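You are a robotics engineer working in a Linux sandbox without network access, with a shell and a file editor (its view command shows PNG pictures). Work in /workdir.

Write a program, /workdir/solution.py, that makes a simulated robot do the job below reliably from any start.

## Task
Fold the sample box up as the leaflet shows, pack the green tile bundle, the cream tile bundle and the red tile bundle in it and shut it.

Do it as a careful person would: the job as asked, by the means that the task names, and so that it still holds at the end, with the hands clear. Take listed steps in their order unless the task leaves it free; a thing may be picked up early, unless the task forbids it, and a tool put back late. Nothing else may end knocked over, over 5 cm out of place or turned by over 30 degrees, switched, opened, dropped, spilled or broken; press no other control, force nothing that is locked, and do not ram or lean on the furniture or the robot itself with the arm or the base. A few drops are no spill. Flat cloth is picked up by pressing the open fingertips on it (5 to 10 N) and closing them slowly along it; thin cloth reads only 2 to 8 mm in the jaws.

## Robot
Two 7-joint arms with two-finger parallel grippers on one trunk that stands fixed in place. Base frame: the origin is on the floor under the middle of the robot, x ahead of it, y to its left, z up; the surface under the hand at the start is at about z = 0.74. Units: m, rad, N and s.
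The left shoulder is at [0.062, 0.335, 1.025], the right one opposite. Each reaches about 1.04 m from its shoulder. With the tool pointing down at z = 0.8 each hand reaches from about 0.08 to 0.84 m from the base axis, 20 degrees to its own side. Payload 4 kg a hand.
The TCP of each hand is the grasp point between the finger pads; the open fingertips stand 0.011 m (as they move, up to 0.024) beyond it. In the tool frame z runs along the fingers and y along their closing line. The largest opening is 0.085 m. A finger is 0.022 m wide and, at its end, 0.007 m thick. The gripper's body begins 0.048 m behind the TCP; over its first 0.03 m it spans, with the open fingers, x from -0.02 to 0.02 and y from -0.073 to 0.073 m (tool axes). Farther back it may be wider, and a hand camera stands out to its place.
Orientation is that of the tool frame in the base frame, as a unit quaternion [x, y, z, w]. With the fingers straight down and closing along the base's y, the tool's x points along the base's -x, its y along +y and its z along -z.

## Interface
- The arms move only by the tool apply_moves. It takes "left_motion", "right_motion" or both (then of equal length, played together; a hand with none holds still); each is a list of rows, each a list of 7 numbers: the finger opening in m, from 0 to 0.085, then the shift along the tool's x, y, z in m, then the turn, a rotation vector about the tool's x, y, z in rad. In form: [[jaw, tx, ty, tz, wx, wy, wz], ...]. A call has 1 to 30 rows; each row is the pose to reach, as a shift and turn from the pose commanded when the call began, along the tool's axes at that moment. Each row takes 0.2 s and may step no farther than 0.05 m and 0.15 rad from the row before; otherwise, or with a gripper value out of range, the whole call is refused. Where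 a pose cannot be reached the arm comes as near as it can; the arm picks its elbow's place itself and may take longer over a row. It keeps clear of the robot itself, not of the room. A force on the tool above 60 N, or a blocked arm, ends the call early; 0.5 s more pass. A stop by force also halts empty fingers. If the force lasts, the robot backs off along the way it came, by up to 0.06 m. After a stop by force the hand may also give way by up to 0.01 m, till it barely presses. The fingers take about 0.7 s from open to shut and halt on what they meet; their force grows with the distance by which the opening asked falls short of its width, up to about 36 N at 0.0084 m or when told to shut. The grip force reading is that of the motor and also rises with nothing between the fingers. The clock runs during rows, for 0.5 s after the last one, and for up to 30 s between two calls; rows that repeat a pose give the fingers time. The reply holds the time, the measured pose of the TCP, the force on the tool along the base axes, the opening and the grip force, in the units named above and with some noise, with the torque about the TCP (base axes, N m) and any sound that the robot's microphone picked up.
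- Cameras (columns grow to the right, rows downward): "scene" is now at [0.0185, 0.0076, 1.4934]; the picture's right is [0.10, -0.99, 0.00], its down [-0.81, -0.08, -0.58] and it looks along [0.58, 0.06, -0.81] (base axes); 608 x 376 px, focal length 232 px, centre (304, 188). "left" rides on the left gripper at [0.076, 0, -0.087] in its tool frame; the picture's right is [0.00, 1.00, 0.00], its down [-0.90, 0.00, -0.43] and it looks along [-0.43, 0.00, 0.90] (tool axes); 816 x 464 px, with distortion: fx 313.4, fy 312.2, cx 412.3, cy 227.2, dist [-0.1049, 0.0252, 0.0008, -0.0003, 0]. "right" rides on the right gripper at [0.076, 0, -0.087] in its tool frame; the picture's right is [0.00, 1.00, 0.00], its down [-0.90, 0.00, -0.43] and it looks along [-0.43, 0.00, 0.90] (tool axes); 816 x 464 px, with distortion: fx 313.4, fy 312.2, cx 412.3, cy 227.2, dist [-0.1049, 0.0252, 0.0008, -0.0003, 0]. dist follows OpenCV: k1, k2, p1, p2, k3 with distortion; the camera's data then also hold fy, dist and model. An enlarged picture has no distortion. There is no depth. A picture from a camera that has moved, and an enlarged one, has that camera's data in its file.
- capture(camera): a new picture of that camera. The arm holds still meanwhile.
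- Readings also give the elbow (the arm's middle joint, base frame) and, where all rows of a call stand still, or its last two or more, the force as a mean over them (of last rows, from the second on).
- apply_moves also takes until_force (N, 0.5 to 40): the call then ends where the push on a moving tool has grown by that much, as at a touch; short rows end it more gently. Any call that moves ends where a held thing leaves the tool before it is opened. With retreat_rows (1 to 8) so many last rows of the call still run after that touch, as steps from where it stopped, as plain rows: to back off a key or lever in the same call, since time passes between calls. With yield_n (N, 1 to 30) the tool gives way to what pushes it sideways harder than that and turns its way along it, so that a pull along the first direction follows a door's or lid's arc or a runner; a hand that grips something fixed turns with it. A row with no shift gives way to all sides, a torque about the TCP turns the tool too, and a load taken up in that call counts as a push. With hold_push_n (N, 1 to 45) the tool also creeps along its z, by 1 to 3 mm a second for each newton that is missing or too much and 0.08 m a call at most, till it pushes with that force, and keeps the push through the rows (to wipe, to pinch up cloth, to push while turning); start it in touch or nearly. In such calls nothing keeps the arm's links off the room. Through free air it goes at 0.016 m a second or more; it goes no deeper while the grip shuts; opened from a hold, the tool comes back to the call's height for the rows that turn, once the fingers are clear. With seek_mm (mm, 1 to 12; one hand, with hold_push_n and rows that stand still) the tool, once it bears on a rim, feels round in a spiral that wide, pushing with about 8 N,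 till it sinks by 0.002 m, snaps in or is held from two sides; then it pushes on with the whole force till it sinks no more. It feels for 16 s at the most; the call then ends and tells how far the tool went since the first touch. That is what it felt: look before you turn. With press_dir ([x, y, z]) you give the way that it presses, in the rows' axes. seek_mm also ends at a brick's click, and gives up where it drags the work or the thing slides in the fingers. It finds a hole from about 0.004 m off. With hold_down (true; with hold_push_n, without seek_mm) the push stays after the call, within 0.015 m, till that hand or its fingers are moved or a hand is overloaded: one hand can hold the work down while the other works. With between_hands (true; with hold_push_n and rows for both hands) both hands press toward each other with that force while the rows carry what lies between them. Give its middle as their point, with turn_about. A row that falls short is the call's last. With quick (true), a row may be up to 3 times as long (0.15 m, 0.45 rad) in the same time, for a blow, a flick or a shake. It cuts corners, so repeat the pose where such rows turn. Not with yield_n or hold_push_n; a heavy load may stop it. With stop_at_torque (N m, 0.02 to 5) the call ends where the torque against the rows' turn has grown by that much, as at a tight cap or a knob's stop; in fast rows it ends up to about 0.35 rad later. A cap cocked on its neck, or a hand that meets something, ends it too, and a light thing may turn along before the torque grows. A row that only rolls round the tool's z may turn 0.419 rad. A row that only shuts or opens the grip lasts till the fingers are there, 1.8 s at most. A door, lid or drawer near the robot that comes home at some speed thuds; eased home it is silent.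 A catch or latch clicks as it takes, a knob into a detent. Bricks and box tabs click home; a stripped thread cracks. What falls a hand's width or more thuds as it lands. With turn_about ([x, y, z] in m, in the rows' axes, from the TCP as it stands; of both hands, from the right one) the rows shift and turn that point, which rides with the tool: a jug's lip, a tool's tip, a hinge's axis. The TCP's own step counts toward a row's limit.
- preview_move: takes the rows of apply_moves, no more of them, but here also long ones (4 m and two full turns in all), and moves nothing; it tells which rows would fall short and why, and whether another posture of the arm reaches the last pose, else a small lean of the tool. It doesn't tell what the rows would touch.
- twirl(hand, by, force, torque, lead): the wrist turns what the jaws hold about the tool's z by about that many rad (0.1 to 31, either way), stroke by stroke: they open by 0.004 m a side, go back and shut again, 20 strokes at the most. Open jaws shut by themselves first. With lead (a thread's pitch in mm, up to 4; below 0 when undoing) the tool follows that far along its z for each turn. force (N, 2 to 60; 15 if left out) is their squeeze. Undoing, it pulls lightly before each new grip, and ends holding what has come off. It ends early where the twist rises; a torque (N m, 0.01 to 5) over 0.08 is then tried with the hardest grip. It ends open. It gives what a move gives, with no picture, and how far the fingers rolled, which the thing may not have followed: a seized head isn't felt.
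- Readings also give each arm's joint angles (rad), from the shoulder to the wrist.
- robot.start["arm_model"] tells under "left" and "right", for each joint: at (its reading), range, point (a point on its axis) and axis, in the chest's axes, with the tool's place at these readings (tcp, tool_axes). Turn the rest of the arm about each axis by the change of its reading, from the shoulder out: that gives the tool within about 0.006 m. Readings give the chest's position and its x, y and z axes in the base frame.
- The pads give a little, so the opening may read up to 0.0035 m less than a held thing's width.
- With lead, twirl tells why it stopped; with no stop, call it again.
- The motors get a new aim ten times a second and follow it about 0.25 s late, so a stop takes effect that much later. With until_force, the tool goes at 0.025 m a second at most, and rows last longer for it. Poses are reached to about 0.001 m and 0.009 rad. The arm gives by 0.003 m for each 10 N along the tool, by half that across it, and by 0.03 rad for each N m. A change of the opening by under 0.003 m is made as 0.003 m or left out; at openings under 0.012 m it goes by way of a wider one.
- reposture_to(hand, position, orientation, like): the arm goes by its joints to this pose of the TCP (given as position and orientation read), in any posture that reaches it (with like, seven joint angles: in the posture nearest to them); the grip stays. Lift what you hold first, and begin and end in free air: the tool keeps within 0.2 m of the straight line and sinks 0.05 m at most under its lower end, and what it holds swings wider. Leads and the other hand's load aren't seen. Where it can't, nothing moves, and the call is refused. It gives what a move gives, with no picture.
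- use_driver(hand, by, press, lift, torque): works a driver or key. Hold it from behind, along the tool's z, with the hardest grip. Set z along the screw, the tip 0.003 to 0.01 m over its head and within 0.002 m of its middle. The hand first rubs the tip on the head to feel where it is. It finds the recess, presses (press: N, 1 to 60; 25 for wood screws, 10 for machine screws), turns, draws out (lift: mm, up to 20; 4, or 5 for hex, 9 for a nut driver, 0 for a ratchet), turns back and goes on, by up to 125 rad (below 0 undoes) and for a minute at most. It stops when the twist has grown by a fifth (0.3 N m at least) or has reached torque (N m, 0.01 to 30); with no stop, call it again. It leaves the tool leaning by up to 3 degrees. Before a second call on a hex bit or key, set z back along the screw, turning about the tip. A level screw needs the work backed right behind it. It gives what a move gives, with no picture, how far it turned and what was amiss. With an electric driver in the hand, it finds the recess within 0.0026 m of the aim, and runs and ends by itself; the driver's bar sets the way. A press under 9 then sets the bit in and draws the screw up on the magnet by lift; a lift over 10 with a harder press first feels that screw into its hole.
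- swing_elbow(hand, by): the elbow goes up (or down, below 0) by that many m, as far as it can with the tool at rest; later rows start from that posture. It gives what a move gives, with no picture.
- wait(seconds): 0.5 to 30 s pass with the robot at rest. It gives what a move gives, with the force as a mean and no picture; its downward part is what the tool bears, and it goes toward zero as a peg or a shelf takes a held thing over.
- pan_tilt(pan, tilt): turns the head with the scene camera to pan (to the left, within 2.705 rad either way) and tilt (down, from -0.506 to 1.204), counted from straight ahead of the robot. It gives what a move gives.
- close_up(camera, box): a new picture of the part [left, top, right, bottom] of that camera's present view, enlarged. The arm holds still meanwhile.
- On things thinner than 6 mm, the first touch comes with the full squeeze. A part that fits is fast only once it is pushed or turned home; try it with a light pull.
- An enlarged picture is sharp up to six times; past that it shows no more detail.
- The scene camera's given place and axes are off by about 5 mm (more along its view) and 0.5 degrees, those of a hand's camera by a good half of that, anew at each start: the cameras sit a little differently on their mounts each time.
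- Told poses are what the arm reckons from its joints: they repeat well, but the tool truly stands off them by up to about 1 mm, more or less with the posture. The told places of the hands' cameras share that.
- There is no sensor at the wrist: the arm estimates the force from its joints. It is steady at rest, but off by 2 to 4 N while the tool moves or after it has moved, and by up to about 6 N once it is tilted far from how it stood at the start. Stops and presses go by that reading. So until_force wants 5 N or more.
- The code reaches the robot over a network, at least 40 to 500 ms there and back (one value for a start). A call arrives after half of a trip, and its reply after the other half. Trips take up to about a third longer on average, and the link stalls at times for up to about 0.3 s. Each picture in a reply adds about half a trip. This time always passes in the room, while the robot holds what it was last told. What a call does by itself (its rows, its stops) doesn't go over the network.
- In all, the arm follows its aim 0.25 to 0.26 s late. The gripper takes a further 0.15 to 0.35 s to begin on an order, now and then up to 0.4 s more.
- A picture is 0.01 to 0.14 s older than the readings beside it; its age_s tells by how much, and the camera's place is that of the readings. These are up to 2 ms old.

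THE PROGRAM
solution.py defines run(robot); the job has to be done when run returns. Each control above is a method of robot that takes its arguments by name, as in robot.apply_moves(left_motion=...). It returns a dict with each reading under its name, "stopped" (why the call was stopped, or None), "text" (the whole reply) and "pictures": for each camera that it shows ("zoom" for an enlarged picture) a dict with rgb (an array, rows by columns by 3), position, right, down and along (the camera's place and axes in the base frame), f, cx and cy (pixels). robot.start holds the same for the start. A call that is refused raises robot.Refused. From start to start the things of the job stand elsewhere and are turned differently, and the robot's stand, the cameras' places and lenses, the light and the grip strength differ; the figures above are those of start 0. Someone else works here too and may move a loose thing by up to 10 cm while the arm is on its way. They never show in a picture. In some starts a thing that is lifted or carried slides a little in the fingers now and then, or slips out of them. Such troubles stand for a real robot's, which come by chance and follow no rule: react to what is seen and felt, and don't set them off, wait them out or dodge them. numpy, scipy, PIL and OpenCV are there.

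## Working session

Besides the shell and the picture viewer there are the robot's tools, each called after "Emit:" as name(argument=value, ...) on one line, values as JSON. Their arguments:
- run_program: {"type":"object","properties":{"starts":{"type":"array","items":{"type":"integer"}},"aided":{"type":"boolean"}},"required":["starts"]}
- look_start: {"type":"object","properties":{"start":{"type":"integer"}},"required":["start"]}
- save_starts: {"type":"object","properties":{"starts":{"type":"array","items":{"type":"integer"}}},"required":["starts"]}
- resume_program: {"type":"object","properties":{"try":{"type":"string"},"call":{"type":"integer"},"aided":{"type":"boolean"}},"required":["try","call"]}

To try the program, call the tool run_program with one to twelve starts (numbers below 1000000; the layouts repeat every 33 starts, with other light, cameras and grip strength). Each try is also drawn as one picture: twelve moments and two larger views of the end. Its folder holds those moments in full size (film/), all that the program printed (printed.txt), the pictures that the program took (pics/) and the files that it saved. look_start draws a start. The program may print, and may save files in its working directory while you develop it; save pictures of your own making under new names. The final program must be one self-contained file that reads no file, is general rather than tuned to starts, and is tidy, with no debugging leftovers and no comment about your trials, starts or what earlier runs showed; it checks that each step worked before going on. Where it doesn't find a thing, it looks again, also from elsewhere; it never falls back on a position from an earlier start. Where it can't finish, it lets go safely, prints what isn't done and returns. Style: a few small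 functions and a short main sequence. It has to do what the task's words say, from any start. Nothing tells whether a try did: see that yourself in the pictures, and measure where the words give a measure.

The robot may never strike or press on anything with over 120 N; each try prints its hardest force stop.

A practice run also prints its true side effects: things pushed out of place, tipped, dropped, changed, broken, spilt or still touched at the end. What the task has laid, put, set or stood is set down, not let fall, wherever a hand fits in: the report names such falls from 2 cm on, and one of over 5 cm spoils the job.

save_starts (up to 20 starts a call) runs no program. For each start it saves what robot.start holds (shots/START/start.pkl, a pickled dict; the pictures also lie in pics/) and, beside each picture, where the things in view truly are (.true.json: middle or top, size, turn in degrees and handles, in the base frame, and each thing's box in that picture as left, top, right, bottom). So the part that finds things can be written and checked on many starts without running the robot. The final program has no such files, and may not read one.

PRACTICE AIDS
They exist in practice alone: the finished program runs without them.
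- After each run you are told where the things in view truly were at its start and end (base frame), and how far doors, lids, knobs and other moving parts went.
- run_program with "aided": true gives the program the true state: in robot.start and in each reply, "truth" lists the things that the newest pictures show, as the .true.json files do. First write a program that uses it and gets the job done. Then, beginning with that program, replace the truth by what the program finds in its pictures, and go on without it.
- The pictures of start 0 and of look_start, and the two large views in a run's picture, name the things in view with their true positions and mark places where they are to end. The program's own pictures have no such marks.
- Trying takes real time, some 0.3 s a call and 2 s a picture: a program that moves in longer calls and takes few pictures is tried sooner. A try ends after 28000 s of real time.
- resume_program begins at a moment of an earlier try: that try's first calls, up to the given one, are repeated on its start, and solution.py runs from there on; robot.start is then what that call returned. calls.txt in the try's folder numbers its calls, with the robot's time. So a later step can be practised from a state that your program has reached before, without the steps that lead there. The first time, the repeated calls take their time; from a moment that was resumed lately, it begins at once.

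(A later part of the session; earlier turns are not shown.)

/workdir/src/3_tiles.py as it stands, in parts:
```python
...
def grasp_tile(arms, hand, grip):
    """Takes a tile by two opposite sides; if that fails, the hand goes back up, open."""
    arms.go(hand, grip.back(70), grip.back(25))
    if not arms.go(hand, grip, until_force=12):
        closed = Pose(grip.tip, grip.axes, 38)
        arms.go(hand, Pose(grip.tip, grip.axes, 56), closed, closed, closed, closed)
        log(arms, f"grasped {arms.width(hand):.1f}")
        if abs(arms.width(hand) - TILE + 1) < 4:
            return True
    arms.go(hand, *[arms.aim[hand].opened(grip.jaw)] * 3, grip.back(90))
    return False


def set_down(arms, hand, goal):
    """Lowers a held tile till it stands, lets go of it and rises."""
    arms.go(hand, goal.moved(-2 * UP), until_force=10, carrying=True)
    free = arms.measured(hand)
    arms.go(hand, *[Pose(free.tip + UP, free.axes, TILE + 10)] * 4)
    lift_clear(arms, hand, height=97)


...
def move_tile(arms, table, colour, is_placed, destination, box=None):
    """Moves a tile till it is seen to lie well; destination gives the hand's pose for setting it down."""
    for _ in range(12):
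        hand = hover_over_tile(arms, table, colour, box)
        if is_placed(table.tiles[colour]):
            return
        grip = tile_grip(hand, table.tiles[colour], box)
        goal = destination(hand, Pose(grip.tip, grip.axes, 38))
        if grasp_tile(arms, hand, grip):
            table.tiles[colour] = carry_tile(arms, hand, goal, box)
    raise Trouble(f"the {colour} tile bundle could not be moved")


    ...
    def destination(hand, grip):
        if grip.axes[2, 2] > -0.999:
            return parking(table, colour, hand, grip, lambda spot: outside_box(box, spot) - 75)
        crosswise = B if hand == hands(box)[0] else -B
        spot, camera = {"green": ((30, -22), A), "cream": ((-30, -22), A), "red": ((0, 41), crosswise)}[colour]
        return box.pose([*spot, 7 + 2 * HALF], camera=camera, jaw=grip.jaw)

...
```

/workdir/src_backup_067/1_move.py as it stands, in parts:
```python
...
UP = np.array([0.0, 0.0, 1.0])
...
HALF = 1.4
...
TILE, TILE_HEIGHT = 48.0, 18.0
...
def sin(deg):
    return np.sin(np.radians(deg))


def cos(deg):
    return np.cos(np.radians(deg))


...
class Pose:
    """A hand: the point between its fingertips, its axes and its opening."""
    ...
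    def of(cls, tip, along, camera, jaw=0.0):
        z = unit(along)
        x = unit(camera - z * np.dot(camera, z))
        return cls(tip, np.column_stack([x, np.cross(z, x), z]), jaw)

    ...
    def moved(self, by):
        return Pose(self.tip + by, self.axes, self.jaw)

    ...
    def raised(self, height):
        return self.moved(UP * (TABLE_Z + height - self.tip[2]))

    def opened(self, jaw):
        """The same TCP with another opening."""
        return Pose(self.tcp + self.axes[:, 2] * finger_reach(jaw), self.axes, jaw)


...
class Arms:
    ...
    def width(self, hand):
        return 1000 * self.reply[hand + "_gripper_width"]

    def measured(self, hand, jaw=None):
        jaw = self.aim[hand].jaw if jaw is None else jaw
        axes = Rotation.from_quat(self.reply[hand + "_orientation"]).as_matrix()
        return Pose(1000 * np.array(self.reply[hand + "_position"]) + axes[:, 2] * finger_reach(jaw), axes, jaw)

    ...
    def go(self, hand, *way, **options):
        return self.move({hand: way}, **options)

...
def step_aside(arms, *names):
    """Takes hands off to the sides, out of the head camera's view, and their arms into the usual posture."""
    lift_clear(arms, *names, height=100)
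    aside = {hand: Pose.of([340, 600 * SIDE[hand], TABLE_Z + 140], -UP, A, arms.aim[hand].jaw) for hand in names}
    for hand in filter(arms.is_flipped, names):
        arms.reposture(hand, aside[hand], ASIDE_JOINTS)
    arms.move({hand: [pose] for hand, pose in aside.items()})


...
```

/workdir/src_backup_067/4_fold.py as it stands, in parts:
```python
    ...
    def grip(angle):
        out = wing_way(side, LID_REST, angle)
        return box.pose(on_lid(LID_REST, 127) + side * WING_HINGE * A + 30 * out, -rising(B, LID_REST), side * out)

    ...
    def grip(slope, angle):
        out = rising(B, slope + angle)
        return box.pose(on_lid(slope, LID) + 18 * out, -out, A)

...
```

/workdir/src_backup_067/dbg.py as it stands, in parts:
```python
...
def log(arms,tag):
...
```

Emit:
resume_program(try="074_start146", call=231, aided=true)

```text
start 146: the program ran to its end; ended at 585 s after 0 calls; force stops 0; side effects: sb cream is still touched; picture: runs/076_start146/film.png
truly, at the start (base frame, m): sample box middle [0.573, -0.029, 0.741], turned -28.0 degrees; green tile bundle middle [0.454, 0.295, 0.749], turned 160.0 degrees; sample box inside top [0.574, -0.028, 0.743], turned -28.0 degrees; cream tile bundle middle [0.651, 0.347, 0.749], turned -151.0 degrees; red tile bundle middle [0.467, -0.336, 0.749], turned 108.0 degrees; sample box front wall middle [0.52, -0.128, 0.741], turned to -0.0 degrees (shut 90.0, open 0.0); sample box wall top middle [0.507, -0.154, 0.741], turned to -0.0 degrees (shut 90.0, open 0.0); sample box inner wall middle [0.494, -0.179, 0.741], turned to -0.0 degrees (shut 90.0, open 0.0); sample box right front ear middle [0.615, -0.179, 0.741], turned to -0.0 degrees (shut 90.0, open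 0.0); sample box left front ear middle [0.426, -0.079, 0.741], turned to -0.0 degrees (shut 90.0, open 0.0); sample box right side middle [0.668, -0.079, 0.741], turned to -0.0 degrees (shut 90.0, open 0.0); sample box left side middle [0.478, 0.021, 0.741], turned to -0.0 degrees (shut 90.0, open 0.0); sample box left lid wing middle [0.591, 0.213, 0.741], turned to 0.0 degrees (shut 90.0, open 0.0); sample box left back ear middle [0.531, 0.12, 0.741], turned to 0.0 degrees (shut 90.0, open 0.0); sample box back wall middle [0.625, 0.07, 0.741], turned to -0.0 degrees (shut 90.0, open 0.0); sample box right back ear middle [0.72, 0.02, 0.741], turned to 0.0 degrees (shut 90.0, open 0.0)
truly, at the end (base frame, m): sample box middle [0.472, -0.07, 0.741], turned 0.0 degrees; green tile bundle middle [0.5, -0.092, 0.752], turned 179.0 degrees; sample box inside top [0.472, -0.069, 0.743], turned 0.0 degrees; cream tile bundle middle [0.442, -0.092, 0.767], turned 180.0 degrees; red tile bundle middle [0.597, -0.335, 0.749], turned 108.0 degrees; sample box left side middle [0.391, -0.07, 0.767], turned to 89.7 degrees (shut 90.0, open 0.0); sample box wall top middle [0.472, -0.154, 0.792], turned to 92.5 degrees (shut 90.0, open 0.0); sample box inner wall middle [0.472, -0.15, 0.767], turned to 86.7 degrees (shut 90.0, open 0.0); sample box left front ear middle [0.42, -0.154, 0.767], turned to 89.6 degrees (shut 90.0, open 0.0); sample box front wall middle [0.472, -0.157, 0.767], turned to 89.5 degrees (shut 90.0, open 0.0); sample box right front ear middle [0.524, -0.154, 0.767], turned to 89.6 degrees (shut 90.0, open 0.0); sample box left back ear middle [0.42, 0.015, 0.767], turned to 86.0 degrees (shut 90.0, open 0.0); sample box right side middle [0.554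, -0.071, 0.767], turned to 89.6 degrees (shut 90.0, open 0.0); sample box right back ear middle [0.526, 0.015, 0.767], turned to 85.8 degrees (shut 90.0, open 0.0); sample box back wall middle [0.473, 0.042, 0.743], turned to 2.5 degrees (shut 90.0, open 0.0); sample box lid middle [0.473, 0.149, 0.746], turned to -0.8 degrees (shut 90.0, open 0.0)
truly, parts that move: sample box front wall turns from 90 (shut) to 0 (open) degrees: -0 at the start, -0 to 90.5 on the way, 89.5 at the end; sample box wall top turns from 90 (shut) to 0 (open) degrees: -0 at the start, -0 to 98.3 on the way, 92.5 at the end; sample box inner wall turns from 90 (shut) to 0 (open) degrees: -0 at the start, -0 to 108.2 on the way, 86.7 at the end; sample box right front ear turns from 90 (shut) to 0 (open) degrees: -0 at the start, -27.9 to 149.4 on the way, 89.6 at the end; sample box left front ear turns from 90 (shut) to 0 (open) degrees: -0 at the start, -34.2 to 149 on the way, 89.6 at the end; sample box right side turns from 90 (shut) to 0 (open) degrees: -0 at the start, -0 to 146.6 on the way, 89.6 at the end; sample box left side turns from 90 (shut) to 0 (open) degrees: -0 at the start, -0.2 to 148.2 on the way, 89.7 at the end; sample box left lid wing turns from 90 (shut) to 0 (open) degrees: 0 at the start, -0.3 to 160.8 on the way, 96.3 at the end
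time_s: 584.6
left_position: [0.4424, -0.0917, 0.796]
left_orientation: [1.0, -0.002, -0.001, 0.001]
left_force: [-0.5, -1.6, -1.6]
left_moment: [0.27, 0.01, 0.22]
left_gripper_width: 0.0479
left_grip_force: 20.4
left_joint angles: [0.796, 0.869, -0.066, 1.361, 0.061, 0.915, -0.873]
left_elbow: [0.2891, 0.105, 1.297]
right_position: [0.341, -0.5988, 0.9035]
right_orientation: [1.0, 0.001, -0.002, 0.0]
right_force: [1.6, -0.4, 1.5]
right_moment: [0.14, 0.13, -0.15]
right_gripper_width: 0.0
right_grip_force: 18.0
right_joint angles: [-0.513, 0.374, 0.333, 1.922, -0.152, 0.874, 0.925]
right_elbow: [0.1919, -0.4111, 1.4161]
left joints allow a turn about the tool's z of: [4.538, -2.793]
chest position: [0.0001, -0.0, 1.0249]
chest axes: [[1.0, 0.0, 0.0], [0.0, 1.0, 0.0], [0.0, 0.0, 1.0]]
head pan, tilt: [-0.002, 0.918]
green tile bundle [0.5, -0.092, 0.752] 179.0 0
cream tile bundle [0.442, -0.092, 0.767] 180.0 5
red tile bundle [0.597, -0.335, 0.749] 108.0 0
```

Emit:
resume_program(try="074_start146", call=232, aided=true)

```text
start 146: the program ran to its end; ended at 586 s after 0 calls; force stops 1, the hardest at 60 N; side effects: sb cream is still touched; picture: runs/077_start146/film.png
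truly, at the start (base frame, m): sample box middle [0.573, -0.029, 0.741], turned -28.0 degrees; green tile bundle middle [0.454, 0.295, 0.749], turned 160.0 degrees; sample box inside top [0.574, -0.028, 0.743], turned -28.0 degrees; cream tile bundle middle [0.651, 0.347, 0.749], turned -151.0 degrees; red tile bundle middle [0.467, -0.336, 0.749], turned 108.0 degrees; sample box front wall middle [0.52, -0.128, 0.741], turned to -0.0 degrees (shut 90.0, open 0.0); sample box wall top middle [0.507, -0.154, 0.741], turned to -0.0 degrees (shut 90.0, open 0.0); sample box inner wall middle [0.494, -0.179, 0.741], turned to -0.0 degrees (shut 90.0, open 0.0); sample box right front ear middle [0.615, -0.179, 0.741], turned to -0.0 degrees (shut 90.0, open 0.0); sample box left front ear middle [0.426, -0.079, 0.741], turned to -0.0 degrees (shut 90.0, open 0.0); sample box right side middle [0.668, -0.079, 0.741], turned to -0.0 degrees (shut 90.0, open 0.0); sample box left side middle [0.478, 0.021, 0.741], turned to -0.0 degrees (shut 90.0, open 0.0); sample box left lid wing middle [0.591, 0.213, 0.741], turned to 0.0 degrees (shut 90.0, open 0.0); sample box left back ear middle [0.531, 0.12, 0.741], turned to 0.0 degrees (shut 90.0, open 0.0); sample box back wall middle [0.625, 0.07, 0.741], turned to -0.0 degrees (shut 90.0, open 0.0); sample box right back ear middle [0.72, 0.02, 0.741], turned to 0.0 degrees (shut 90.0, open 0.0)
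truly, at the end (base frame, m): sample box middle [0.472, -0.07, 0.741], turned 0.0 degrees; green tile bundle middle [0.5, -0.092, 0.752], turned 179.0 degrees; sample box inside top [0.472, -0.069, 0.743], turned 0.0 degrees; cream tile bundle middle [0.441, -0.098, 0.752], turned 180.0 degrees; red tile bundle middle [0.597, -0.335, 0.749], turned 108.0 degrees; sample box left side middle [0.391, -0.07, 0.767], turned to 89.7 degrees (shut 90.0, open 0.0); sample box inner wall middle [0.472, -0.15, 0.767], turned to 86.7 degrees (shut 90.0, open 0.0); sample box wall top middle [0.472, -0.154, 0.792], turned to 92.5 degrees (shut 90.0, open 0.0); sample box front wall middle [0.472, -0.157, 0.767], turned to 89.5 degrees (shut 90.0, open 0.0); sample box right front ear middle [0.524, -0.154, 0.767], turned to 89.6 degrees (shut 90.0, open 0.0); sample box left back ear middle [0.42, 0.015, 0.767], turned to 86.0 degrees (shut 90.0, open 0.0); sample box right side middle [0.554, -0.071, 0.767], turned to 89.6 degrees (shut 90.0, open 0.0); sample box right back ear middle [0.526, 0.015, 0.767], turned to 85.8 degrees (shut 90.0, open 0.0); sample box back wall middle [0.473, 0.042, 0.743], turned to 2.5 degrees (shut 90.0, open 0.0); sample box lid middle [0.473, 0.149, 0.746], turned to -0.8 degrees (shut 90.0, open 0.0); sample box left lid wing middle [0.398, 0.152, 0.766], turned to 96.3 degrees (shut 90.0, open 0.0)
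truly, parts that move: sample box front wall turns from 90 (shut) to 0 (open) degrees: -0 at the start, -0 to 89.5 on the way, 89.5 at the end; sample box wall top turns from 90 (shut) to 0 (open) degrees: -0 at the start, -0 to 92.5 on the way, 92.5 at the end; sample box inner wall turns from 90 (shut) to 0 (open) degrees: -0 at the start, -0 to 86.7 on the way, 86.7 at the end; sample box right front ear turns from 90 (shut) to 0 (open) degrees: -0 at the start, -0 to 89.6 on the way, 89.6 at the end; sample box left front ear turns from 90 (shut) to 0 (open) degrees: -0 at the start, -0 to -0 on the way, -0 at the end; sample box right side turns from 90 (shut) to 0 (open) degrees: -0 at the start, -0 to 89.6 on the way, 89.6 at the end; sample box left side turns from 90 (shut) to 0 (open) degrees: -0 at the start, -0 to 89.7 on the way, 89.7 at the end; sample box left lid wing turns from 90 (shut) to 0 (open) degrees: 0 at the start, 0 to 96.3 on the way, 96.3 at the end
time_s: 586.3
left_position: [0.443, -0.0916, 0.7852]
left_orientation: [1.0, -0.001, 0.001, 0.001]
left_force: [0.5, 0.5, 3.6]
left_moment: [0.15, 0.29, 0.03]
left_gripper_width: 0.0292
left_grip_force: 0.9
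left_joint angles: [0.796, 0.885, -0.063, 1.368, 0.063, 0.888, -0.874]
left_elbow: [0.2911, 0.101, 1.292]
right_position: [0.3409, -0.5987, 0.9036]
right_orientation: [1.0, 0.001, -0.002, 0.0]
right_force: [0.9, -1.2, 1.1]
right_moment: [0.25, 0.15, 0.0]
right_gripper_width: 0.0
right_grip_force: 18.0
right_joint angles: [-0.513, 0.374, 0.333, 1.922, -0.152, 0.874, 0.925]
right_elbow: [0.1919, -0.4111, 1.4161]
left joints allow a turn about the tool's z of: [4.538, -2.793]
chest position: [-0.0, 0.0001, 1.0249]
chest axes: [[1.0, 0.0, 0.0001], [0.0, 1.0, -0.0001], [-0.0001, 0.0001, 1.0]]
head pan, tilt: [-0.002, 0.918]
stops so far: 1, the hardest at 60 N
stopped in row 1 (left hand): the force on the tool passed its limit at 60 N (the readings are from after the stop); the commanded pose is now the measured one
green tile bundle [0.5, -0.092, 0.752] 179.0 0
cream tile bundle [0.441, -0.098, 0.752] 180.0 0
red tile bundle [0.597, -0.335, 0.749] 108.0 0
```

```bash
cd /workdir && cp final_073.py solution.py && rm -rf src_backup_073 && cp -r src src_backup_073 && grep -n -E "\b(7|97)\b" src/3_tiles.py src/4_fold.py src/1_move.py | cut -c1-170; echo; grep -H -E "carry stopped" runs/*/log.txt | cut -c1-150 | tail -30; echo; ls runs/*/log.txt | wc -l; grep -n "TILE_HEIGHT" src/*.py | cut -c1-160
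```

```text
src/3_tiles.py:17:        grip = Pose.of(spot + max(7, 2 + 11 * sin(lean)) * UP, ahead * sin(lean) - UP * cos(lean), ahead, 74)
src/3_tiles.py:29:    for _ in range(7):
src/3_tiles.py:70:    lift_clear(arms, hand, height=97)
src/3_tiles.py:90:        lift_clear(arms, hand, height=97)
src/3_tiles.py:153:        return max(abs(a), abs(b - 7)) + TILE / 2 * (abs(np.cos(turn)) + abs(np.sin(turn))) < 72
src/3_tiles.py:160:        return box.pose([*spot, 7 + 2 * HALF], camera=camera, jaw=grip.jaw)
src/3_tiles.py:175:def corner_fingers(box, sides, edge, gap, lift, depth=0.7):
src/3_tiles.py:256:            slide_blank(arms, box, target, sides, table.edge, np.interp(attempt, [4, 9], [0.7, 2.7]))
src/4_fold.py:38:    arms.go(back, *map(lifting, np.arange(52, 7, -4)), lifting(4).moved(box.axes @ (-8 * A)),
src/4_fold.py:130:    return box.pose(edge - 17 * rising(out, max(angle, 30)) + 7 * along - 12.5 * top, along, A)
src/4_fold.py:161:    arms.go(front, *[straddling(box, (-89 + 34 * sin(a), 54 + 23 * cos(a)), 58 - a / 6, min(47, 15 + 0.7 * a))
src/4_fold.py:175:    for jaw, z, tilt in ((30, 7, 0), (26, 7, 0), (22, 7.5, 1), (18, 8.5, 3), (14, 9.5, 5), (11, 10, 7)):
src/4_fold.py:417:                set_down(arms, hand, arms.aim[hand].raised(7))
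src/1_move.py:33:TILES = {"green": (-0.03, 0.45, -2.0), "cream": (0.55, -0.15, -0.3), "red": (0.0, -0.7, 1.5)}
src/1_move.py:201:                last = min([last] + [first + k for k, angle in enumerate(swing) if angle > 2.7])
src/1_move.py:283:    arms.go(hand, touch.raised(max(80.0, arms.aim[hand].tip[2] - TABLE_Z)), touch.moved(7 * UP))

runs/037_start2/log.txt:484 carry stopped 38.2: green@[696 334 749]
runs/040_start0/log.txt:460 carry stopped 38.4: cream@[584 233 749]
runs/040_start0/log.txt:493 carry stopped 37.5:
runs/043_start17/log.txt:571 carry stopped 38.1: red@[ 422 -471  749]
runs/043_start17/log.txt:595 carry stopped 38.4: red@[ 419 -387  749]
runs/044_start33/log.txt:494 carry stopped 37.6: green@[537 413 749]
runs/044_start33/log.txt:514 carry stopped 37.6: green@[530 390 749]
runs/044_start51/log.txt:489 carry stopped 38.4: green@[675 227 749]
runs/047_start33/log.txt:469 carry stopped 37.6:
runs/047_start39/log.txt:603 carry stopped 38.3:
runs/054_start23/log.txt:552 carry stopped 38.4: green@[620 180 749]
runs/054_start33/log.txt:519 carry stopped 38.4: green@[505 412 749]
runs/057_start2/log.txt:535 carry stopped 38.2:
runs/057_start2/log.txt:546 carry stopped 38.2: green@[618 363 749]
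runs/061_start64/log.txt:571 carry stopped 37.6: red@[ 914 -257  749]
runs/061_start64/log.txt:626 carry stopped 38.1: red@[ 913 -411  749]
runs/062_start64/log.txt:560 carry stopped 38.1: cream@[630 449 749]
runs/063_start0/log.txt:471 carry stopped 38.0: green@[528 404 749]
runs/063_start26/log.txt:537 carry stopped 38.4: green@[639 236 749]

91
src/1_move.py:29:TILE, TILE_HEIGHT = 48.0, 18.0
src/2_see.py:113:        tones = colours(picture, grid(self.xs, self.ys, TILE_HEIGHT))
src/2_see.py:151:        outline[:, 2] += TILE_HEIGHT * ~(flank_seen & (colour != "cream"))
```

```bash
cd /workdir && python - <<'E'
import re
def sub(path, pairs):
    s=open(path).read()
    for a,b in pairs:
        assert a in s, a
        s=s.replace(a,b)
    open(path,'w').write(s)
sub('src/1_move.py',[("TILE, TILE_HEIGHT = 48.0, 18.0\n","TILE, TILE_HEIGHT = 48.0, 18.0\nGRIP_JAW, GRIP_HEIGHT = 38.0, 3.5  # The opening asked for a tile, and the fingertips' height over its underside.\n")])
sub('src/3_tiles.py',[
 ("        grip = Pose.of(spot + max(7, 2 + 11 * sin(lean)) * UP, ahead * sin(lean) - UP * cos(lean), ahead, 74)\n",
  "        tip = spot + max(GRIP_HEIGHT, 2 + 11 * sin(lean)) * UP\n        grip = Pose.of(tip, ahead * sin(lean) - UP * cos(lean), ahead, GRIP_JAW).opened(74)\n"),
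 ("        closed = Pose(grip.tip, grip.axes, 38)\n        arms.go(hand, Pose(grip.tip, grip.axes, 56), closed, closed, closed, closed)\n",
  "        arms.go(hand, grip.opened(56), *[grip.opened(GRIP_JAW)] * 4)\n"),
 ("arms.go(hand, goal.moved(-2 * UP), until_force=10, carrying=True)\n","arms.go(hand, goal.moved(-2 * UP), step=2.5, until_force=10, carrying=True)\n"),
 ("height=97","height=100"),
 ("destination(hand, Pose(grip.tip, grip.axes, 38))","destination(hand, grip.opened(GRIP_JAW))"),
 ("[*spot, 7 + 2 * HALF]","[*spot, GRIP_HEIGHT + 2 * HALF]"),
 ("    free = arms.measured(hand)\n","    log(arms, f\"set down {arms.width(hand):.1f} z {arms.measured(hand).tip[2]:.1f}\")\n    free = arms.measured(hand)\n"),
])
sub('src/4_fold.py',[("raised(7))","raised(GRIP_HEIGHT))")])
E
diff -r src_backup_073 src; ./build.sh
```

```text
diff -r src_backup_073/1_move.py src/1_move.py
29a30
> GRIP_JAW, GRIP_HEIGHT = 38.0, 3.5  # The opening asked for a tile, and the fingertips' height over its underside.
diff -r src_backup_073/3_tiles.py src/3_tiles.py
17c17,18
<         grip = Pose.of(spot + max(7, 2 + 11 * sin(lean)) * UP, ahead * sin(lean) - UP * cos(lean), ahead, 74)
---
>         tip = spot + max(GRIP_HEIGHT, 2 + 11 * sin(lean)) * UP
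>         grip = Pose.of(tip, ahead * sin(lean) - UP * cos(lean), ahead, GRIP_JAW).opened(74)
56,57c57
<         closed = Pose(grip.tip, grip.axes, 38)
<         arms.go(hand, Pose(grip.tip, grip.axes, 56), closed, closed, closed, closed)
---
>         arms.go(hand, grip.opened(56), *[grip.opened(GRIP_JAW)] * 4)
67c67,68
<     arms.go(hand, goal.moved(-2 * UP), until_force=10, carrying=True)
---
>     arms.go(hand, goal.moved(-2 * UP), step=2.5, until_force=10, carrying=True)
>     log(arms, f"set down {arms.width(hand):.1f} z {arms.measured(hand).tip[2]:.1f}")
70c71
<     lift_clear(arms, hand, height=97)
---
>     lift_clear(arms, hand, height=100)
90c91
<         lift_clear(arms, hand, height=97)
---
>         lift_clear(arms, hand, height=100)
101c102
<         goal = destination(hand, Pose(grip.tip, grip.axes, 38))
---
>         goal = destination(hand, grip.opened(GRIP_JAW))
160c161
<         return box.pose([*spot, 7 + 2 * HALF], camera=camera, jaw=grip.jaw)
---
>         return box.pose([*spot, GRIP_HEIGHT + 2 * HALF], camera=camera, jaw=grip.jaw)
diff -r src_backup_073/4_fold.py src/4_fold.py
417c417
<                 set_down(arms, hand, arms.aim[hand].raised(7))
---
>                 set_down(arms, hand, arms.aim[hand].raised(GRIP_HEIGHT))
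1294 ../solution.py
```

Emit:
run_program(starts=[146,64,33,2], aided=true)

```text
start 146: the program ran to its end; ended at 712 s after 272 calls; force stops 0; side effects: none; picture: runs/078_start146/film.png
truly, at the start (base frame, m): sample box middle [0.573, -0.029, 0.741], turned -28.0 degrees; green tile bundle middle [0.454, 0.295, 0.749], turned 160.0 degrees; sample box inside top [0.574, -0.028, 0.743], turned -28.0 degrees; cream tile bundle middle [0.651, 0.347, 0.749], turned -151.0 degrees; red tile bundle middle [0.467, -0.336, 0.749], turned 108.0 degrees; sample box front wall middle [0.52, -0.128, 0.741], turned to -0.0 degrees (shut 90.0, open 0.0); sample box wall top middle [0.507, -0.154, 0.741], turned to -0.0 degrees (shut 90.0, open 0.0); sample box inner wall middle [0.494, -0.179, 0.741], turned to -0.0 degrees (shut 90.0, open 0.0); sample box right front ear middle [0.615, -0.179, 0.741], turned to -0.0 degrees (shut 90.0, open 0.0); sample box left front ear middle [0.426, -0.079, 0.741], turned to -0.0 degrees (shut 90.0, open 0.0); sample box right side middle [0.668, -0.079, 0.741], turned to -0.0 degrees (shut 90.0, open 0.0); sample box left side middle [0.478, 0.021, 0.741], turned to -0.0 degrees (shut 90.0, open 0.0); sample box left lid wing middle [0.591, 0.213, 0.741], turned to 0.0 degrees (shut 90.0, open 0.0); sample box left back ear middle [0.531, 0.12, 0.741], turned to 0.0 degrees (shut 90.0, open 0.0); sample box back wall middle [0.625, 0.07, 0.741], turned to -0.0 degrees (shut 90.0, open 0.0); sample box right back ear middle [0.72, 0.02, 0.741], turned to 0.0 degrees (shut 90.0, open 0.0)
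truly, at the end (base frame, m): sample box middle [0.471, -0.071, 0.741], turned 0.0 degrees; green tile bundle middle [0.502, -0.093, 0.752], turned 180.0 degrees; sample box inside top [0.471, -0.07, 0.743], turned 0.0 degrees; cream tile bundle middle [0.44, -0.093, 0.752], turned 180.0 degrees; red tile bundle middle [0.472, -0.03, 0.752], turned 180.0 degrees
truly, parts that move: sample box front wall turns from 90 (shut) to 0 (open) degrees: -0 at the start, -0 to 90.6 on the way, 89.4 at the end; sample box wall top turns from 90 (shut) to 0 (open) degrees: -0 at the start, -0 to 98.4 on the way, 88.5 at the end; sample box inner wall turns from 90 (shut) to 0 (open) degrees: -0 at the start, -0 to 108.7 on the way, 90.7 at the end; sample box right front ear turns from 90 (shut) to 0 (open) degrees: -0 at the start, -27.9 to 144 on the way, 89.6 at the end; sample box left front ear turns from 90 (shut) to 0 (open) degrees: -0 at the start, -36.5 to 147.1 on the way, 89.6 at the end; sample box right side turns from 90 (shut) to 0 (open) degrees: -0 at the start, -0 to 146.7 on the way, 89.9 at the end; sample box left side turns from 90 (shut) to 0 (open) degrees: -0 at the start, -0 to 148.8 on the way, 89.8 at the end; sample box left lid wing turns from 90 (shut) to 0 (open) degrees: 0 at the start, 0 to 161 on the way, 94.8 at the end
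The box is folded, packed and shut.

start 64: the program ran to its end; ended at 680 s after 273 calls; force stops 0; side effects: none; picture: runs/078_start64/film.png
truly, at the start (base frame, m): sample box middle [0.683, 0.217, 0.741], turned 166.0 degrees; green tile bundle middle [0.722, 0.506, 0.749], turned 153.0 degrees; sample box inside top [0.682, 0.216, 0.743], turned 166.0 degrees; cream tile bundle middle [0.819, 0.421, 0.749], turned 20.0 degrees; red tile bundle middle [0.915, -0.238, 0.749], turned 180.0 degrees; sample box right lid wing middle [0.535, 0.024, 0.741], turned to 0.0 degrees (shut 90.0, open 0.0); sample box lid flap middle [0.605, -0.095, 0.741], turned to 0.0 degrees (shut 90.0, open 0.0); sample box lid middle [0.63, 0.004, 0.741], turned to 0.0 degrees (shut 90.0, open 0.0); sample box right side middle [0.579, 0.243, 0.741], turned to -0.0 degrees (shut 90.0, open 0.0); sample box right front ear middle [0.606, 0.352, 0.741], turned to -0.0 degrees (shut 90.0, open 0.0); sample box right back ear middle [0.552, 0.134, 0.741], turned to 0.0 degrees (shut 90.0, open 0.0); sample box back wall middle [0.656, 0.108, 0.741], turned to -0.0 degrees (shut 90.0, open 0.0); sample box left lid wing middle [0.723, -0.022, 0.741], turned to 0.0 degrees (shut 90.0, open 0.0); sample box front wall middle [0.71, 0.326, 0.741], turned to -0.0 degrees (shut 90.0, open 0.0); sample box wall top middle [0.717, 0.354, 0.741], turned to -0.0 degrees (shut 90.0, open 0.0); sample box inner wall middle [0.724, 0.382, 0.741], turned to -0.0 degrees (shut 90.0, open 0.0)
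truly, at the end (base frame, m): sample box middle [0.625, 0.071, 0.741], turned -180.0 degrees; green tile bundle middle [0.656, 0.093, 0.752], turned -180.0 degrees; sample box inside top [0.625, 0.069, 0.743], turned -180.0 degrees; cream tile bundle middle [0.596, 0.091, 0.752], turned 0.0 degrees
truly, parts that move: sample box right lid wing turns from 90 (shut) to 0 (open) degrees: 0 at the start, -0.1 to 159.7 on the way, 94.7 at the end; sample box lid flap turns from 90 (shut) to 0 (open) degrees: 0 at the start, 0 to 104.5 on the way, 85.9 at the end; sample box lid turns from 90 (shut) to 0 (open) degrees: 0 at the start, -2.2 to 93.9 on the way, 93.9 at the end; sample box right side turns from 90 (shut) to 0 (open) degrees: -0 at the start, -0.1 to 144.8 on the way, 90.3 at the end; sample box right front ear turns from 90 (shut) to 0 (open) degrees: -0 at the start, -24.1 to 144.3 on the way, 89.6 at the end; sample box right back ear turns from 90 (shut) to 0 (open) degrees: 0 at the start, -24.1 to 147.7 on the way, 89.5 at the end; sample box back wall turns from 90 (shut) to 0 (open) degrees: -0 at the start, -1.7 to 90.5 on the way, 87.6 at the end; sample box left lid wing turns from 90 (shut) to 0 (open) degrees: 0 at the start, 0 to 156.6 on the way, 93.5 at the end
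The box is folded, packed and shut.

start 33: the program ran to its end; ended at 650 s after 237 calls; force stops 0; side effects: none; picture: runs/078_start33/film.png
truly, at the start (base frame, m): sample box middle [0.551, 0.044, 0.741], turned 148.0 degrees; green tile bundle middle [0.548, 0.461, 0.749], turned -99.0 degrees; sample box inside top [0.55, 0.042, 0.743], turned 148.0 degrees; cream tile bundle middle [0.664, 0.295, 0.749], turned 109.0 degrees; red tile bundle middle [0.703, -0.345, 0.749], turned -168.0 degrees; sample box right front ear middle [0.519, 0.196, 0.741], turned to -0.0 degrees (shut 90.0, open 0.0); sample box inner wall middle [0.64, 0.188, 0.741], turned to 0.0 degrees (shut 90.0, open 0.0); sample box wall top middle [0.625, 0.164, 0.741], turned to -0.0 degrees (shut 90.0, open 0.0); sample box lid middle [0.436, -0.143, 0.741], turned to 0.0 degrees (shut 90.0, open 0.0); sample box front wall middle [0.61, 0.139, 0.741], turned to -0.0 degrees (shut 90.0, open 0.0); sample box right lid wing middle [0.352, -0.095, 0.741], turned to 0.0 degrees (shut 90.0, open 0.0); sample box left lid wing middle [0.516, -0.196, 0.741], turned to 0.0 degrees (shut 90.0, open 0.0); sample box back wall middle [0.492, -0.052, 0.741], turned to -0.0 degrees (shut 90.0, open 0.0); sample box lid flap middle [0.382, -0.23, 0.741], turned to 0.0 degrees (shut 90.0, open 0.0); sample box right side middle [0.459, 0.1, 0.741], turned to -0.0 degrees (shut 90.0, open 0.0); sample box right back ear middle [0.401, 0.005, 0.741], turned to 0.0 degrees (shut 90.0, open 0.0)
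truly, at the end (base frame, m): sample box middle [0.423, 0.071, 0.741], turned 179.0 degrees; green tile bundle middle [0.442, 0.091, 0.752], turned -90.0 degrees; sample box inside top [0.423, 0.069, 0.743], turned 179.0 degrees; cream tile bundle middle [0.382, 0.091, 0.752], turned 90.0 degrees
truly, parts that move: sample box right front ear turns from 90 (shut) to 0 (open) degrees: -0 at the start, -43.4 to 146.2 on the way, 89.6 at the end; sample box inner wall turns from 90 (shut) to 0 (open) degrees: 0 at the start, 0 to 107.5 on the way, 89 at the end; sample box wall top turns from 90 (shut) to 0 (open) degrees: -0 at the start, -0 to 98 on the way, 90.2 at the end; sample box lid turns from 90 (shut) to 0 (open) degrees: 0 at the start, -0.7 to 92.2 on the way, 92.2 at the end; sample box front wall turns from 90 (shut) to 0 (open) degrees: -0 at the start, -0 to 90.5 on the way, 89.4 at the end; sample box right lid wing turns from 90 (shut) to 0 (open) degrees: 0 at the start, 0 to 155.9 on the way, 92.9 at the end; sample box left lid wing turns from 90 (shut) to 0 (open) degrees: 0 at the start, 0 to 164 on the way, 95.4 at the end; sample box back wall turns from 90 (shut) to 0 (open) degrees: -0 at the start, -1.7 to 90.5 on the way, 88.3 at the end
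The box is folded, packed and shut.

start 2: the program ran to its end; ended at 714 s after 276 calls; force stops 0; side effects: none; picture: runs/078_start2/film.png
truly, at the start (base frame, m): sample box middle [0.612, 0.021, 0.741], turned 45.0 degrees; green tile bundle middle [0.724, 0.412, 0.749], turned -120.0 degrees; sample box inside top [0.61, 0.022, 0.743], turned 45.0 degrees; cream tile bundle middle [0.886, 0.205, 0.749], turned -5.0 degrees; red tile bundle middle [0.734, -0.358, 0.749], turned -16.0 degrees; sample box left front ear middle [0.615, -0.134, 0.741], turned to -0.0 degrees (shut 90.0, open 0.0); sample box left side middle [0.535, -0.054, 0.741], turned to 0.0 degrees (shut 90.0, open 0.0); sample box right lid wing middle [0.524, 0.248, 0.741], turned to 0.0 degrees (shut 90.0, open 0.0); sample box lid middle [0.457, 0.177, 0.741], turned to -0.0 degrees (shut 90.0, open 0.0); sample box lid flap middle [0.385, 0.25, 0.741], turned to -0.0 degrees (shut 90.0, open 0.0); sample box left back ear middle [0.457, 0.025, 0.741], turned to 0.0 degrees (shut 90.0, open 0.0); sample box right back ear middle [0.609, 0.176, 0.741], turned to 0.0 degrees (shut 90.0, open 0.0); sample box front wall middle [0.691, -0.059, 0.741], turned to -0.0 degrees (shut 90.0, open 0.0); sample box wall top middle [0.711, -0.079, 0.741], turned to -0.0 degrees (shut 90.0, open 0.0); sample box back wall middle [0.533, 0.101, 0.741], turned to -0.0 degrees (shut 90.0, open 0.0); sample box left lid wing middle [0.386, 0.111, 0.741], turned to 0.0 degrees (shut 90.0, open 0.0)
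truly, at the end (base frame, m): sample box middle [0.524, -0.072, 0.741], turned 0.0 degrees; green tile bundle middle [0.552, -0.095, 0.752], turned -90.0 degrees; sample box inside top [0.524, -0.07, 0.743], turned 0.0 degrees; cream tile bundle middle [0.493, -0.093, 0.752], turned 0.0 degrees
truly, parts that move: sample box left front ear turns from 90 (shut) to 0 (open) degrees: -0 at the start, -27.9 to 146.1 on the way, 89.6 at the end; sample box left side turns from 90 (shut) to 0 (open) degrees: 0 at the start, 0 to 146.7 on the way, 89.9 at the end; sample box right lid wing turns from 90 (shut) to 0 (open) degrees: 0 at the start, 0 to 157.7 on the way, 94.2 at the end; sample box lid turns from 90 (shut) to 0 (open) degrees: -0 at the start, -2.1 to 94.4 on the way, 94.4 at the end; sample box lid flap turns from 90 (shut) to 0 (open) degrees: -0 at the start, -0 to 102.6 on the way, 85.4 at the end; sample box left back ear turns from 90 (shut) to 0 (open) degrees: 0 at the start, -27.9 to 145 on the way, 89.5 at the end; sample box right back ear turns from 90 (shut) to 0 (open) degrees: 0 at the start, -26.1 to 146.7 on the way, 89.5 at the end; sample box front wall turns from 90 (shut) to 0 (open) degrees: -0 at the start, -0.2 to 90.6 on the way, 89.4 at the end
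The box is folded, packed and shut.
```

```bash
cd /workdir && for s in 146 64 33 2; do echo "== $s"; grep -E "grasped|set down|carry|green |cream |red |   ! " runs/078_start$s/log.txt | cut -c1-170 | tail -26; done; echo; tail -22 runs/078_start33/log.txt | cut -c1-170
```

```text
== 146
16 grasped 47.9:
22 set down 47.9 z 743.9: green@[596 440 749]
27 green [595.  438.2   1.2] 0.31:
30 cream [653.8 344.8   0.5] 0.25:
35 grasped 47.9:
40 set down 47.9 z 743.6: cream@[715 365 749]
44 cream [717.  363.    0.5] 0.25:
50 red [ 467.  -336.2    0.3] 0.34:
55 grasped 47.9:
61 set down 47.9 z 743.6: red@[ 597 -335  749]
66 red [ 596.8 -335.2    0.3] 0.33:
   ! 292 stopped in row 1 (right hand): the held thing left the tool; the commanded pose is now the measured one
549 green [594.8 438.2   1.2] 0.32:
555 grasped 47.9:
566 set down 47.9 z 747.2: green@[501 -92 752]
570 green [498.9 -94.5   0. ] 0.35:
574 cream [717.  363.    0.5] 0.25:
581 grasped 47.9:
   ! 592 stopped in row 11 (left hand): the force on the tool changed by as much as was asked; the commanded pose now lies on the row's line, as far along as the tool got
592 set down 47.9 z 753.3: cream@[439 -92 752]
596 cream [438.4 -94.5   0. ] 0.40:
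605 red [ 596.2 -335.8    0.3] 0.32:
610 grasped 47.9:
620 set down 47.9 z 749.0: red@[471 -29 752]
624 red [470.4 -30.8   0. ] 0.35:
   ! 688 stopped in row 5 (left hand): the held thing left the tool; the commanded pose is now the measured one
== 64
20 cream [818.  419.8   0.4] 0.29:
21 cream [817.8 419.8   0.3] 0.27:
26 grasped 48.0:
31 set down 48.0 z 744.9: cream@[644 501 749]
35 cream [643.2 500.2   0.4] 0.22:
509 green [721.  506.    1.1] 0.26:
510 green [720.8 505.8   1.1] 0.26:
515 grasped 48.0:
524 set down 48.0 z 746.8: green@[656  92 752]
528 green [652.9  93.5   0. ] 0.29: @[625  71 -90   0]
531 cream [643.  500.    0.3] 0.23:
536 grasped 48.0:
545 set down 48.0 z 746.7: cream@[596  92 752]
549 cream [592.2  91.    0. ] 0.40:
557 red [ 908.5 -240.     0. ] 0.40:
558 red [ 908. -240.    0.] 0.40:
563 grasped 48.0:
570 set down 48.0 z 747.8: red@[ 730 -363  749]
574 red [ 723.5 -365.     0. ] 0.35:
580 grasped 48.0:
591 set down 48.0 z 746.4: red@[624  38 752]
595 red [624.9  27.5   0. ] 0.32:
== 33
   ! 225 stopped in row 1 (left hand): the held thing left the tool; the commanded pose is now the measured one
   ! 233 stopped in row 2 (left hand): the held thing left the tool; the commanded pose is now the measured one
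494 green [552.5 463.8   1.4] 0.27:
500 grasped 47.9: green@[548 465 749]
508 set down 47.9 z 746.7: LID=4 green@[447  93 752]
513 green [449.   96.5  -0. ] 0.37:
516 cream [667.  299.    0.3] 0.27:
522 grasped 47.9: cream@[663 299 749]
530 set down 47.9 z 745.9: cream@[387  92 752]
534 cream [389.5  95.    0. ] 0.40:
541 red [ 702.  -345.     0.2] 0.31:
547 grasped 47.9:
   ! 558 stopped in row 11 (right hand): the force on the tool changed by as much as was asked; the commanded pose now lies on the row's line, as far along as the tool go
558 set down 47.9 z 753.2: red@[422  29 753]
562 red [421.   27.8   0. ] 0.35:
== 2
523 green [725.2 409.5   1. ] 0.25:
530 grasped 48.0:
539 set down 48.0 z 747.0: green@[551 -93 752]
544 green [551.8 -95.2  -0. ] 0.24: @[523 -71  90   0]
548 cream [887.5 203.8  -0.1] 0.24:
554 grasped 40.6: cream@[884 244 749] F15/2
558 cream [885.8 242.5   1.4] 0.23:
560 cream [885.5 243.2  -0.2] 0.23:
567 grasped 48.0:
572 set down 48.0 z 747.3: cream@[724 245 749]
577 cream [727.5 242.5   1.4] 0.27:
582 grasped 48.0:
   ! 591 stopped in row 11 (left hand): the force on the tool changed by as much as was asked; the commanded pose now lies on the row's line, as far along as the tool got
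591 set down 48.0 z 752.0: cream@[491 -93 752]
595 cream [491.8 -94.    0. ] 0.40:
603 red [ 735.5 -357.8    1.3] 0.31:
608 grasped 48.0:
620 set down 48.0 z 745.9: red@[522 -29 752]
624 red [522.  -29.2   0. ] 0.35:
   ! 687 stopped in row 7 (left hand): the held thing left the tool; the commanded pose is now the measured one
   ! 690 stopped in row 6 (left hand): the held thing left the tool; the commanded pose is now the measured one

494 green [552.5 463.8   1.4] 0.27:
500 grasped 47.9: green@[548 465 749]
508 set down 47.9 z 746.7: LID=4 green@[447  93 752]
513 green [449.   96.5  -0. ] 0.37:
516 cream [667.  299.    0.3] 0.27:
522 grasped 47.9: cream@[663 299 749]
530 set down 47.9 z 745.9: cream@[387  92 752]
534 cream [389.5  95.    0. ] 0.40:
541 red [ 702.  -345.     0.2] 0.31:
547 grasped 47.9:
   ! 558 stopped in row 11 (right hand): the force on the tool changed by as much as was asked; the commanded pose now lies on the row's line, as far along as the tool go
558 set down 47.9 z 753.2: red@[422  29 753]
562 red [421.   27.8   0. ] 0.35:
580 pinched wing 2.7: LW=95 @[426  71 -91   0]
601 lid raised: IW=89 LBE=84 LID=9 WT=90 @[423  71 -91   0] green@[442  92 752] cream@[382  91 752] red@[416  27 752]
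610 lid up: BW=52 LBE=87 LID=31
616 lid over: BW=90 LBE=90 LID=55
623 flap bent: BW=85 LID=68 FL=98
626 flap in: LID=82
629 lid 85 short 1.4: BW=88 LID=85 FL=92
631 lid 93 short 1.7: LID=91 FL=89
650 shut, slope 0.0:
```

```bash
cd /workdir && grep -E " @\[|blank" runs/078_start33/log.txt | cut -c1-190; for r in 044 047 054; do echo "== $r"; grep -E " @\[" runs/${r}_start33/log.txt | cut -c1-150 | tail -6; done; echo; for s in 146 64 2; do echo "== $s"; grep -E " @\[" runs/078_start$s/log.txt | cut -c1-150 | tail -4; done
```

```text
7 survey edge 332.0 [553.5  48.1  -2.1] {'green': array([555. , 472.5,   1.4]), 'cream': array([667.5, 301.8,   0.3]), 'red': array([ 712.2, -344. ,    0.3])}: @[ 551   44 -122    0] green@[
13 blank [551.1  43.2] -122.2 1.00 edge [np.float64(332.0), np.float64(330.0)]:
27 slid (1, -1) [463.2  70.   -1.6]: @[466  68 -90   0]
30 blank [467.8  68.9] -90.3 1.00 edge [np.float64(332.0), np.float64(330.0)]:
39 slid (1, 1) [421.   70.   -1.6]: @[419  69 -90   0]
43 blank [420.  69.] -90.6 1.00 edge [np.float64(332.0), np.float64(330.0)]:
61 up: BW=14 FW=2 LFE=2 LS=54 RS=8 @[455  71 -93  55] F23/4
73 far side started: BW=-0 LS=22 RS=1 @[421  68 -90   0]
169 ear over 4: LFE=145 @[423  69 -90   0]
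181 pinched side 2.7: @[421  69 -90   0]
204 lifted: RS=70 @[423  69 -90  12]
211 lowered: FW=18 IW=6 RS=82 WT=7 @[426  69 -90   0] F4/54
235 drooped: IW=51 RFE=91 WT=96 @[427  72 -90   0] F4/49
276 ear started: LBE=54 @[427  70 -90   0]
374 pinched wing 4.1: LID=28 @[428  72 -90   1] F5/8
385 wing: LW=50 FL=-1 @[427  70 -90   0]
441 over: BW=2 LW=161 LID=0 @[428  71 -90   2] F17/7
490 survey edge 331.0 None {'green': array([555. , 472.5,   1.4]), 'cream': array([667.5, 301.8,   0.3]), 'red': array([ 712.2, -344. ,    0.3])}: @[428  72 -90   0]
580 pinched wing 2.7: LW=95 @[426  71 -91   0]
601 lid raised: IW=89 LBE=84 LID=9 WT=90 @[423  71 -91   0] green@[442  92 752] cream@[382  91 752] red@[416  27 752]
== 044
394 pinched flap 21.6: LID=42 @[420  72 -90   0] F9/10
404 pinched flap 2.7: LID=40 FL=-8 @[420  68 -90   0]
431 over: LW=159 LID=0 WT=92 @[421  69 -90   2] F13/6
483 survey edge 331.0 None {'green': array([555.8, 473.8,   1.4]), 'cream': array([667.5, 301.5,   0.3]), 'red': array([ 711.2, -343. ,    0.2])}: @[4
629 lid raised: LID=44 FL=44 RW=89 RS=89 @[423  55 -92   0] green@[448  79 752] cream@[388  81 752] red@[420  18 752]
638 lid up: LID=87 FL=55 @[423  61 -91   0] green@[449  84 752] cream@[388  85 752] red@[421  23 752]
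== 047
211 lowered: FW=17 IW=7 RS=82 WT=8 @[421  69 -90   0]
222 top: FW=90 IW=11 RFE=90 RS=90 WT=73 @[422  67 -91   0]
230 drooped: IW=49 LS=90 WT=98 @[421  69 -90   0] F8/5
406 over: BW=3 LW=158 @[421  69 -90   3] F14/6
458 survey edge 331.0 None {'green': array([556. , 473.8,   1.4]), 'cream': array([668. , 301.8,   0.3]), 'red': array([ 711.2, -343.2,    0.2])}: @[4
590 lid over: BW=90 LBE=90 LID=56 RBE=90 @[420  71 -90   0]
== 054
241 drooped: IW=44 LS=90 WT=97 @[422  70 -90   0]
406 wing: RW=50 @[423  68 -90   0]
441 over: BW=2 LW=157 LID=0 @[424  69 -91   2] F13/6
493 survey edge 331.0 None {'green': array([556. , 473.8,   1.4]), 'cream': array([667.2, 301.8,   0.3]), 'red': array([ 711.5, -343.2,    0.2])}: @[4
635 lid raised: @[420  69 -90   0] green@[444  91 752] cream@[384  89 752]
664 lid 85 short 1.6: LID=85 FL=92 @[421  71 -90   0]

== 146
406 raised: LID=12 FL=2 @[471 -69  90   1] F4/8
440 wing: RW=50 @[469 -69  90   0]
495 over: BW=3 LID=0 RW=157 @[470 -70  90   3] F6/15
545 survey edge 378.5 None {'green': array([595. , 438.2,   1.2]), 'cream': array([717. , 363. ,   0.5]), 'red': array([ 596.8, -335.2,    0.3])}: @[4
== 64
314 ear left: RBE=25 @[624  70 -90   0]
456 over: BW=4 LW=154 @[625  69 -90   4] F10/7
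505 survey edge 532.0 None {'green': array([749.8, 507.5,   1.1]), 'cream': array([643.2, 500.2,   0.4]), 'red': array([ 930.8, -241.5,    1.6])}: @[6
528 green [652.9  93.5   0. ] 0.29: @[625  71 -90   0]
== 2
519 survey edge 431.0 None {'green': array([731., 403.,   1.]), 'cream': array([881.5, 194.2,  -0.1]), 'red': array([ 733. , -363.2,    1.2])}: @[523 
544 green [551.8 -95.2  -0. ] 0.24: @[523 -71  90   0]
688 flap in: LID=79 @[525 -70  90   0] F10/4
713 shut, slope -3.0: @[524 -72  90   0]
```

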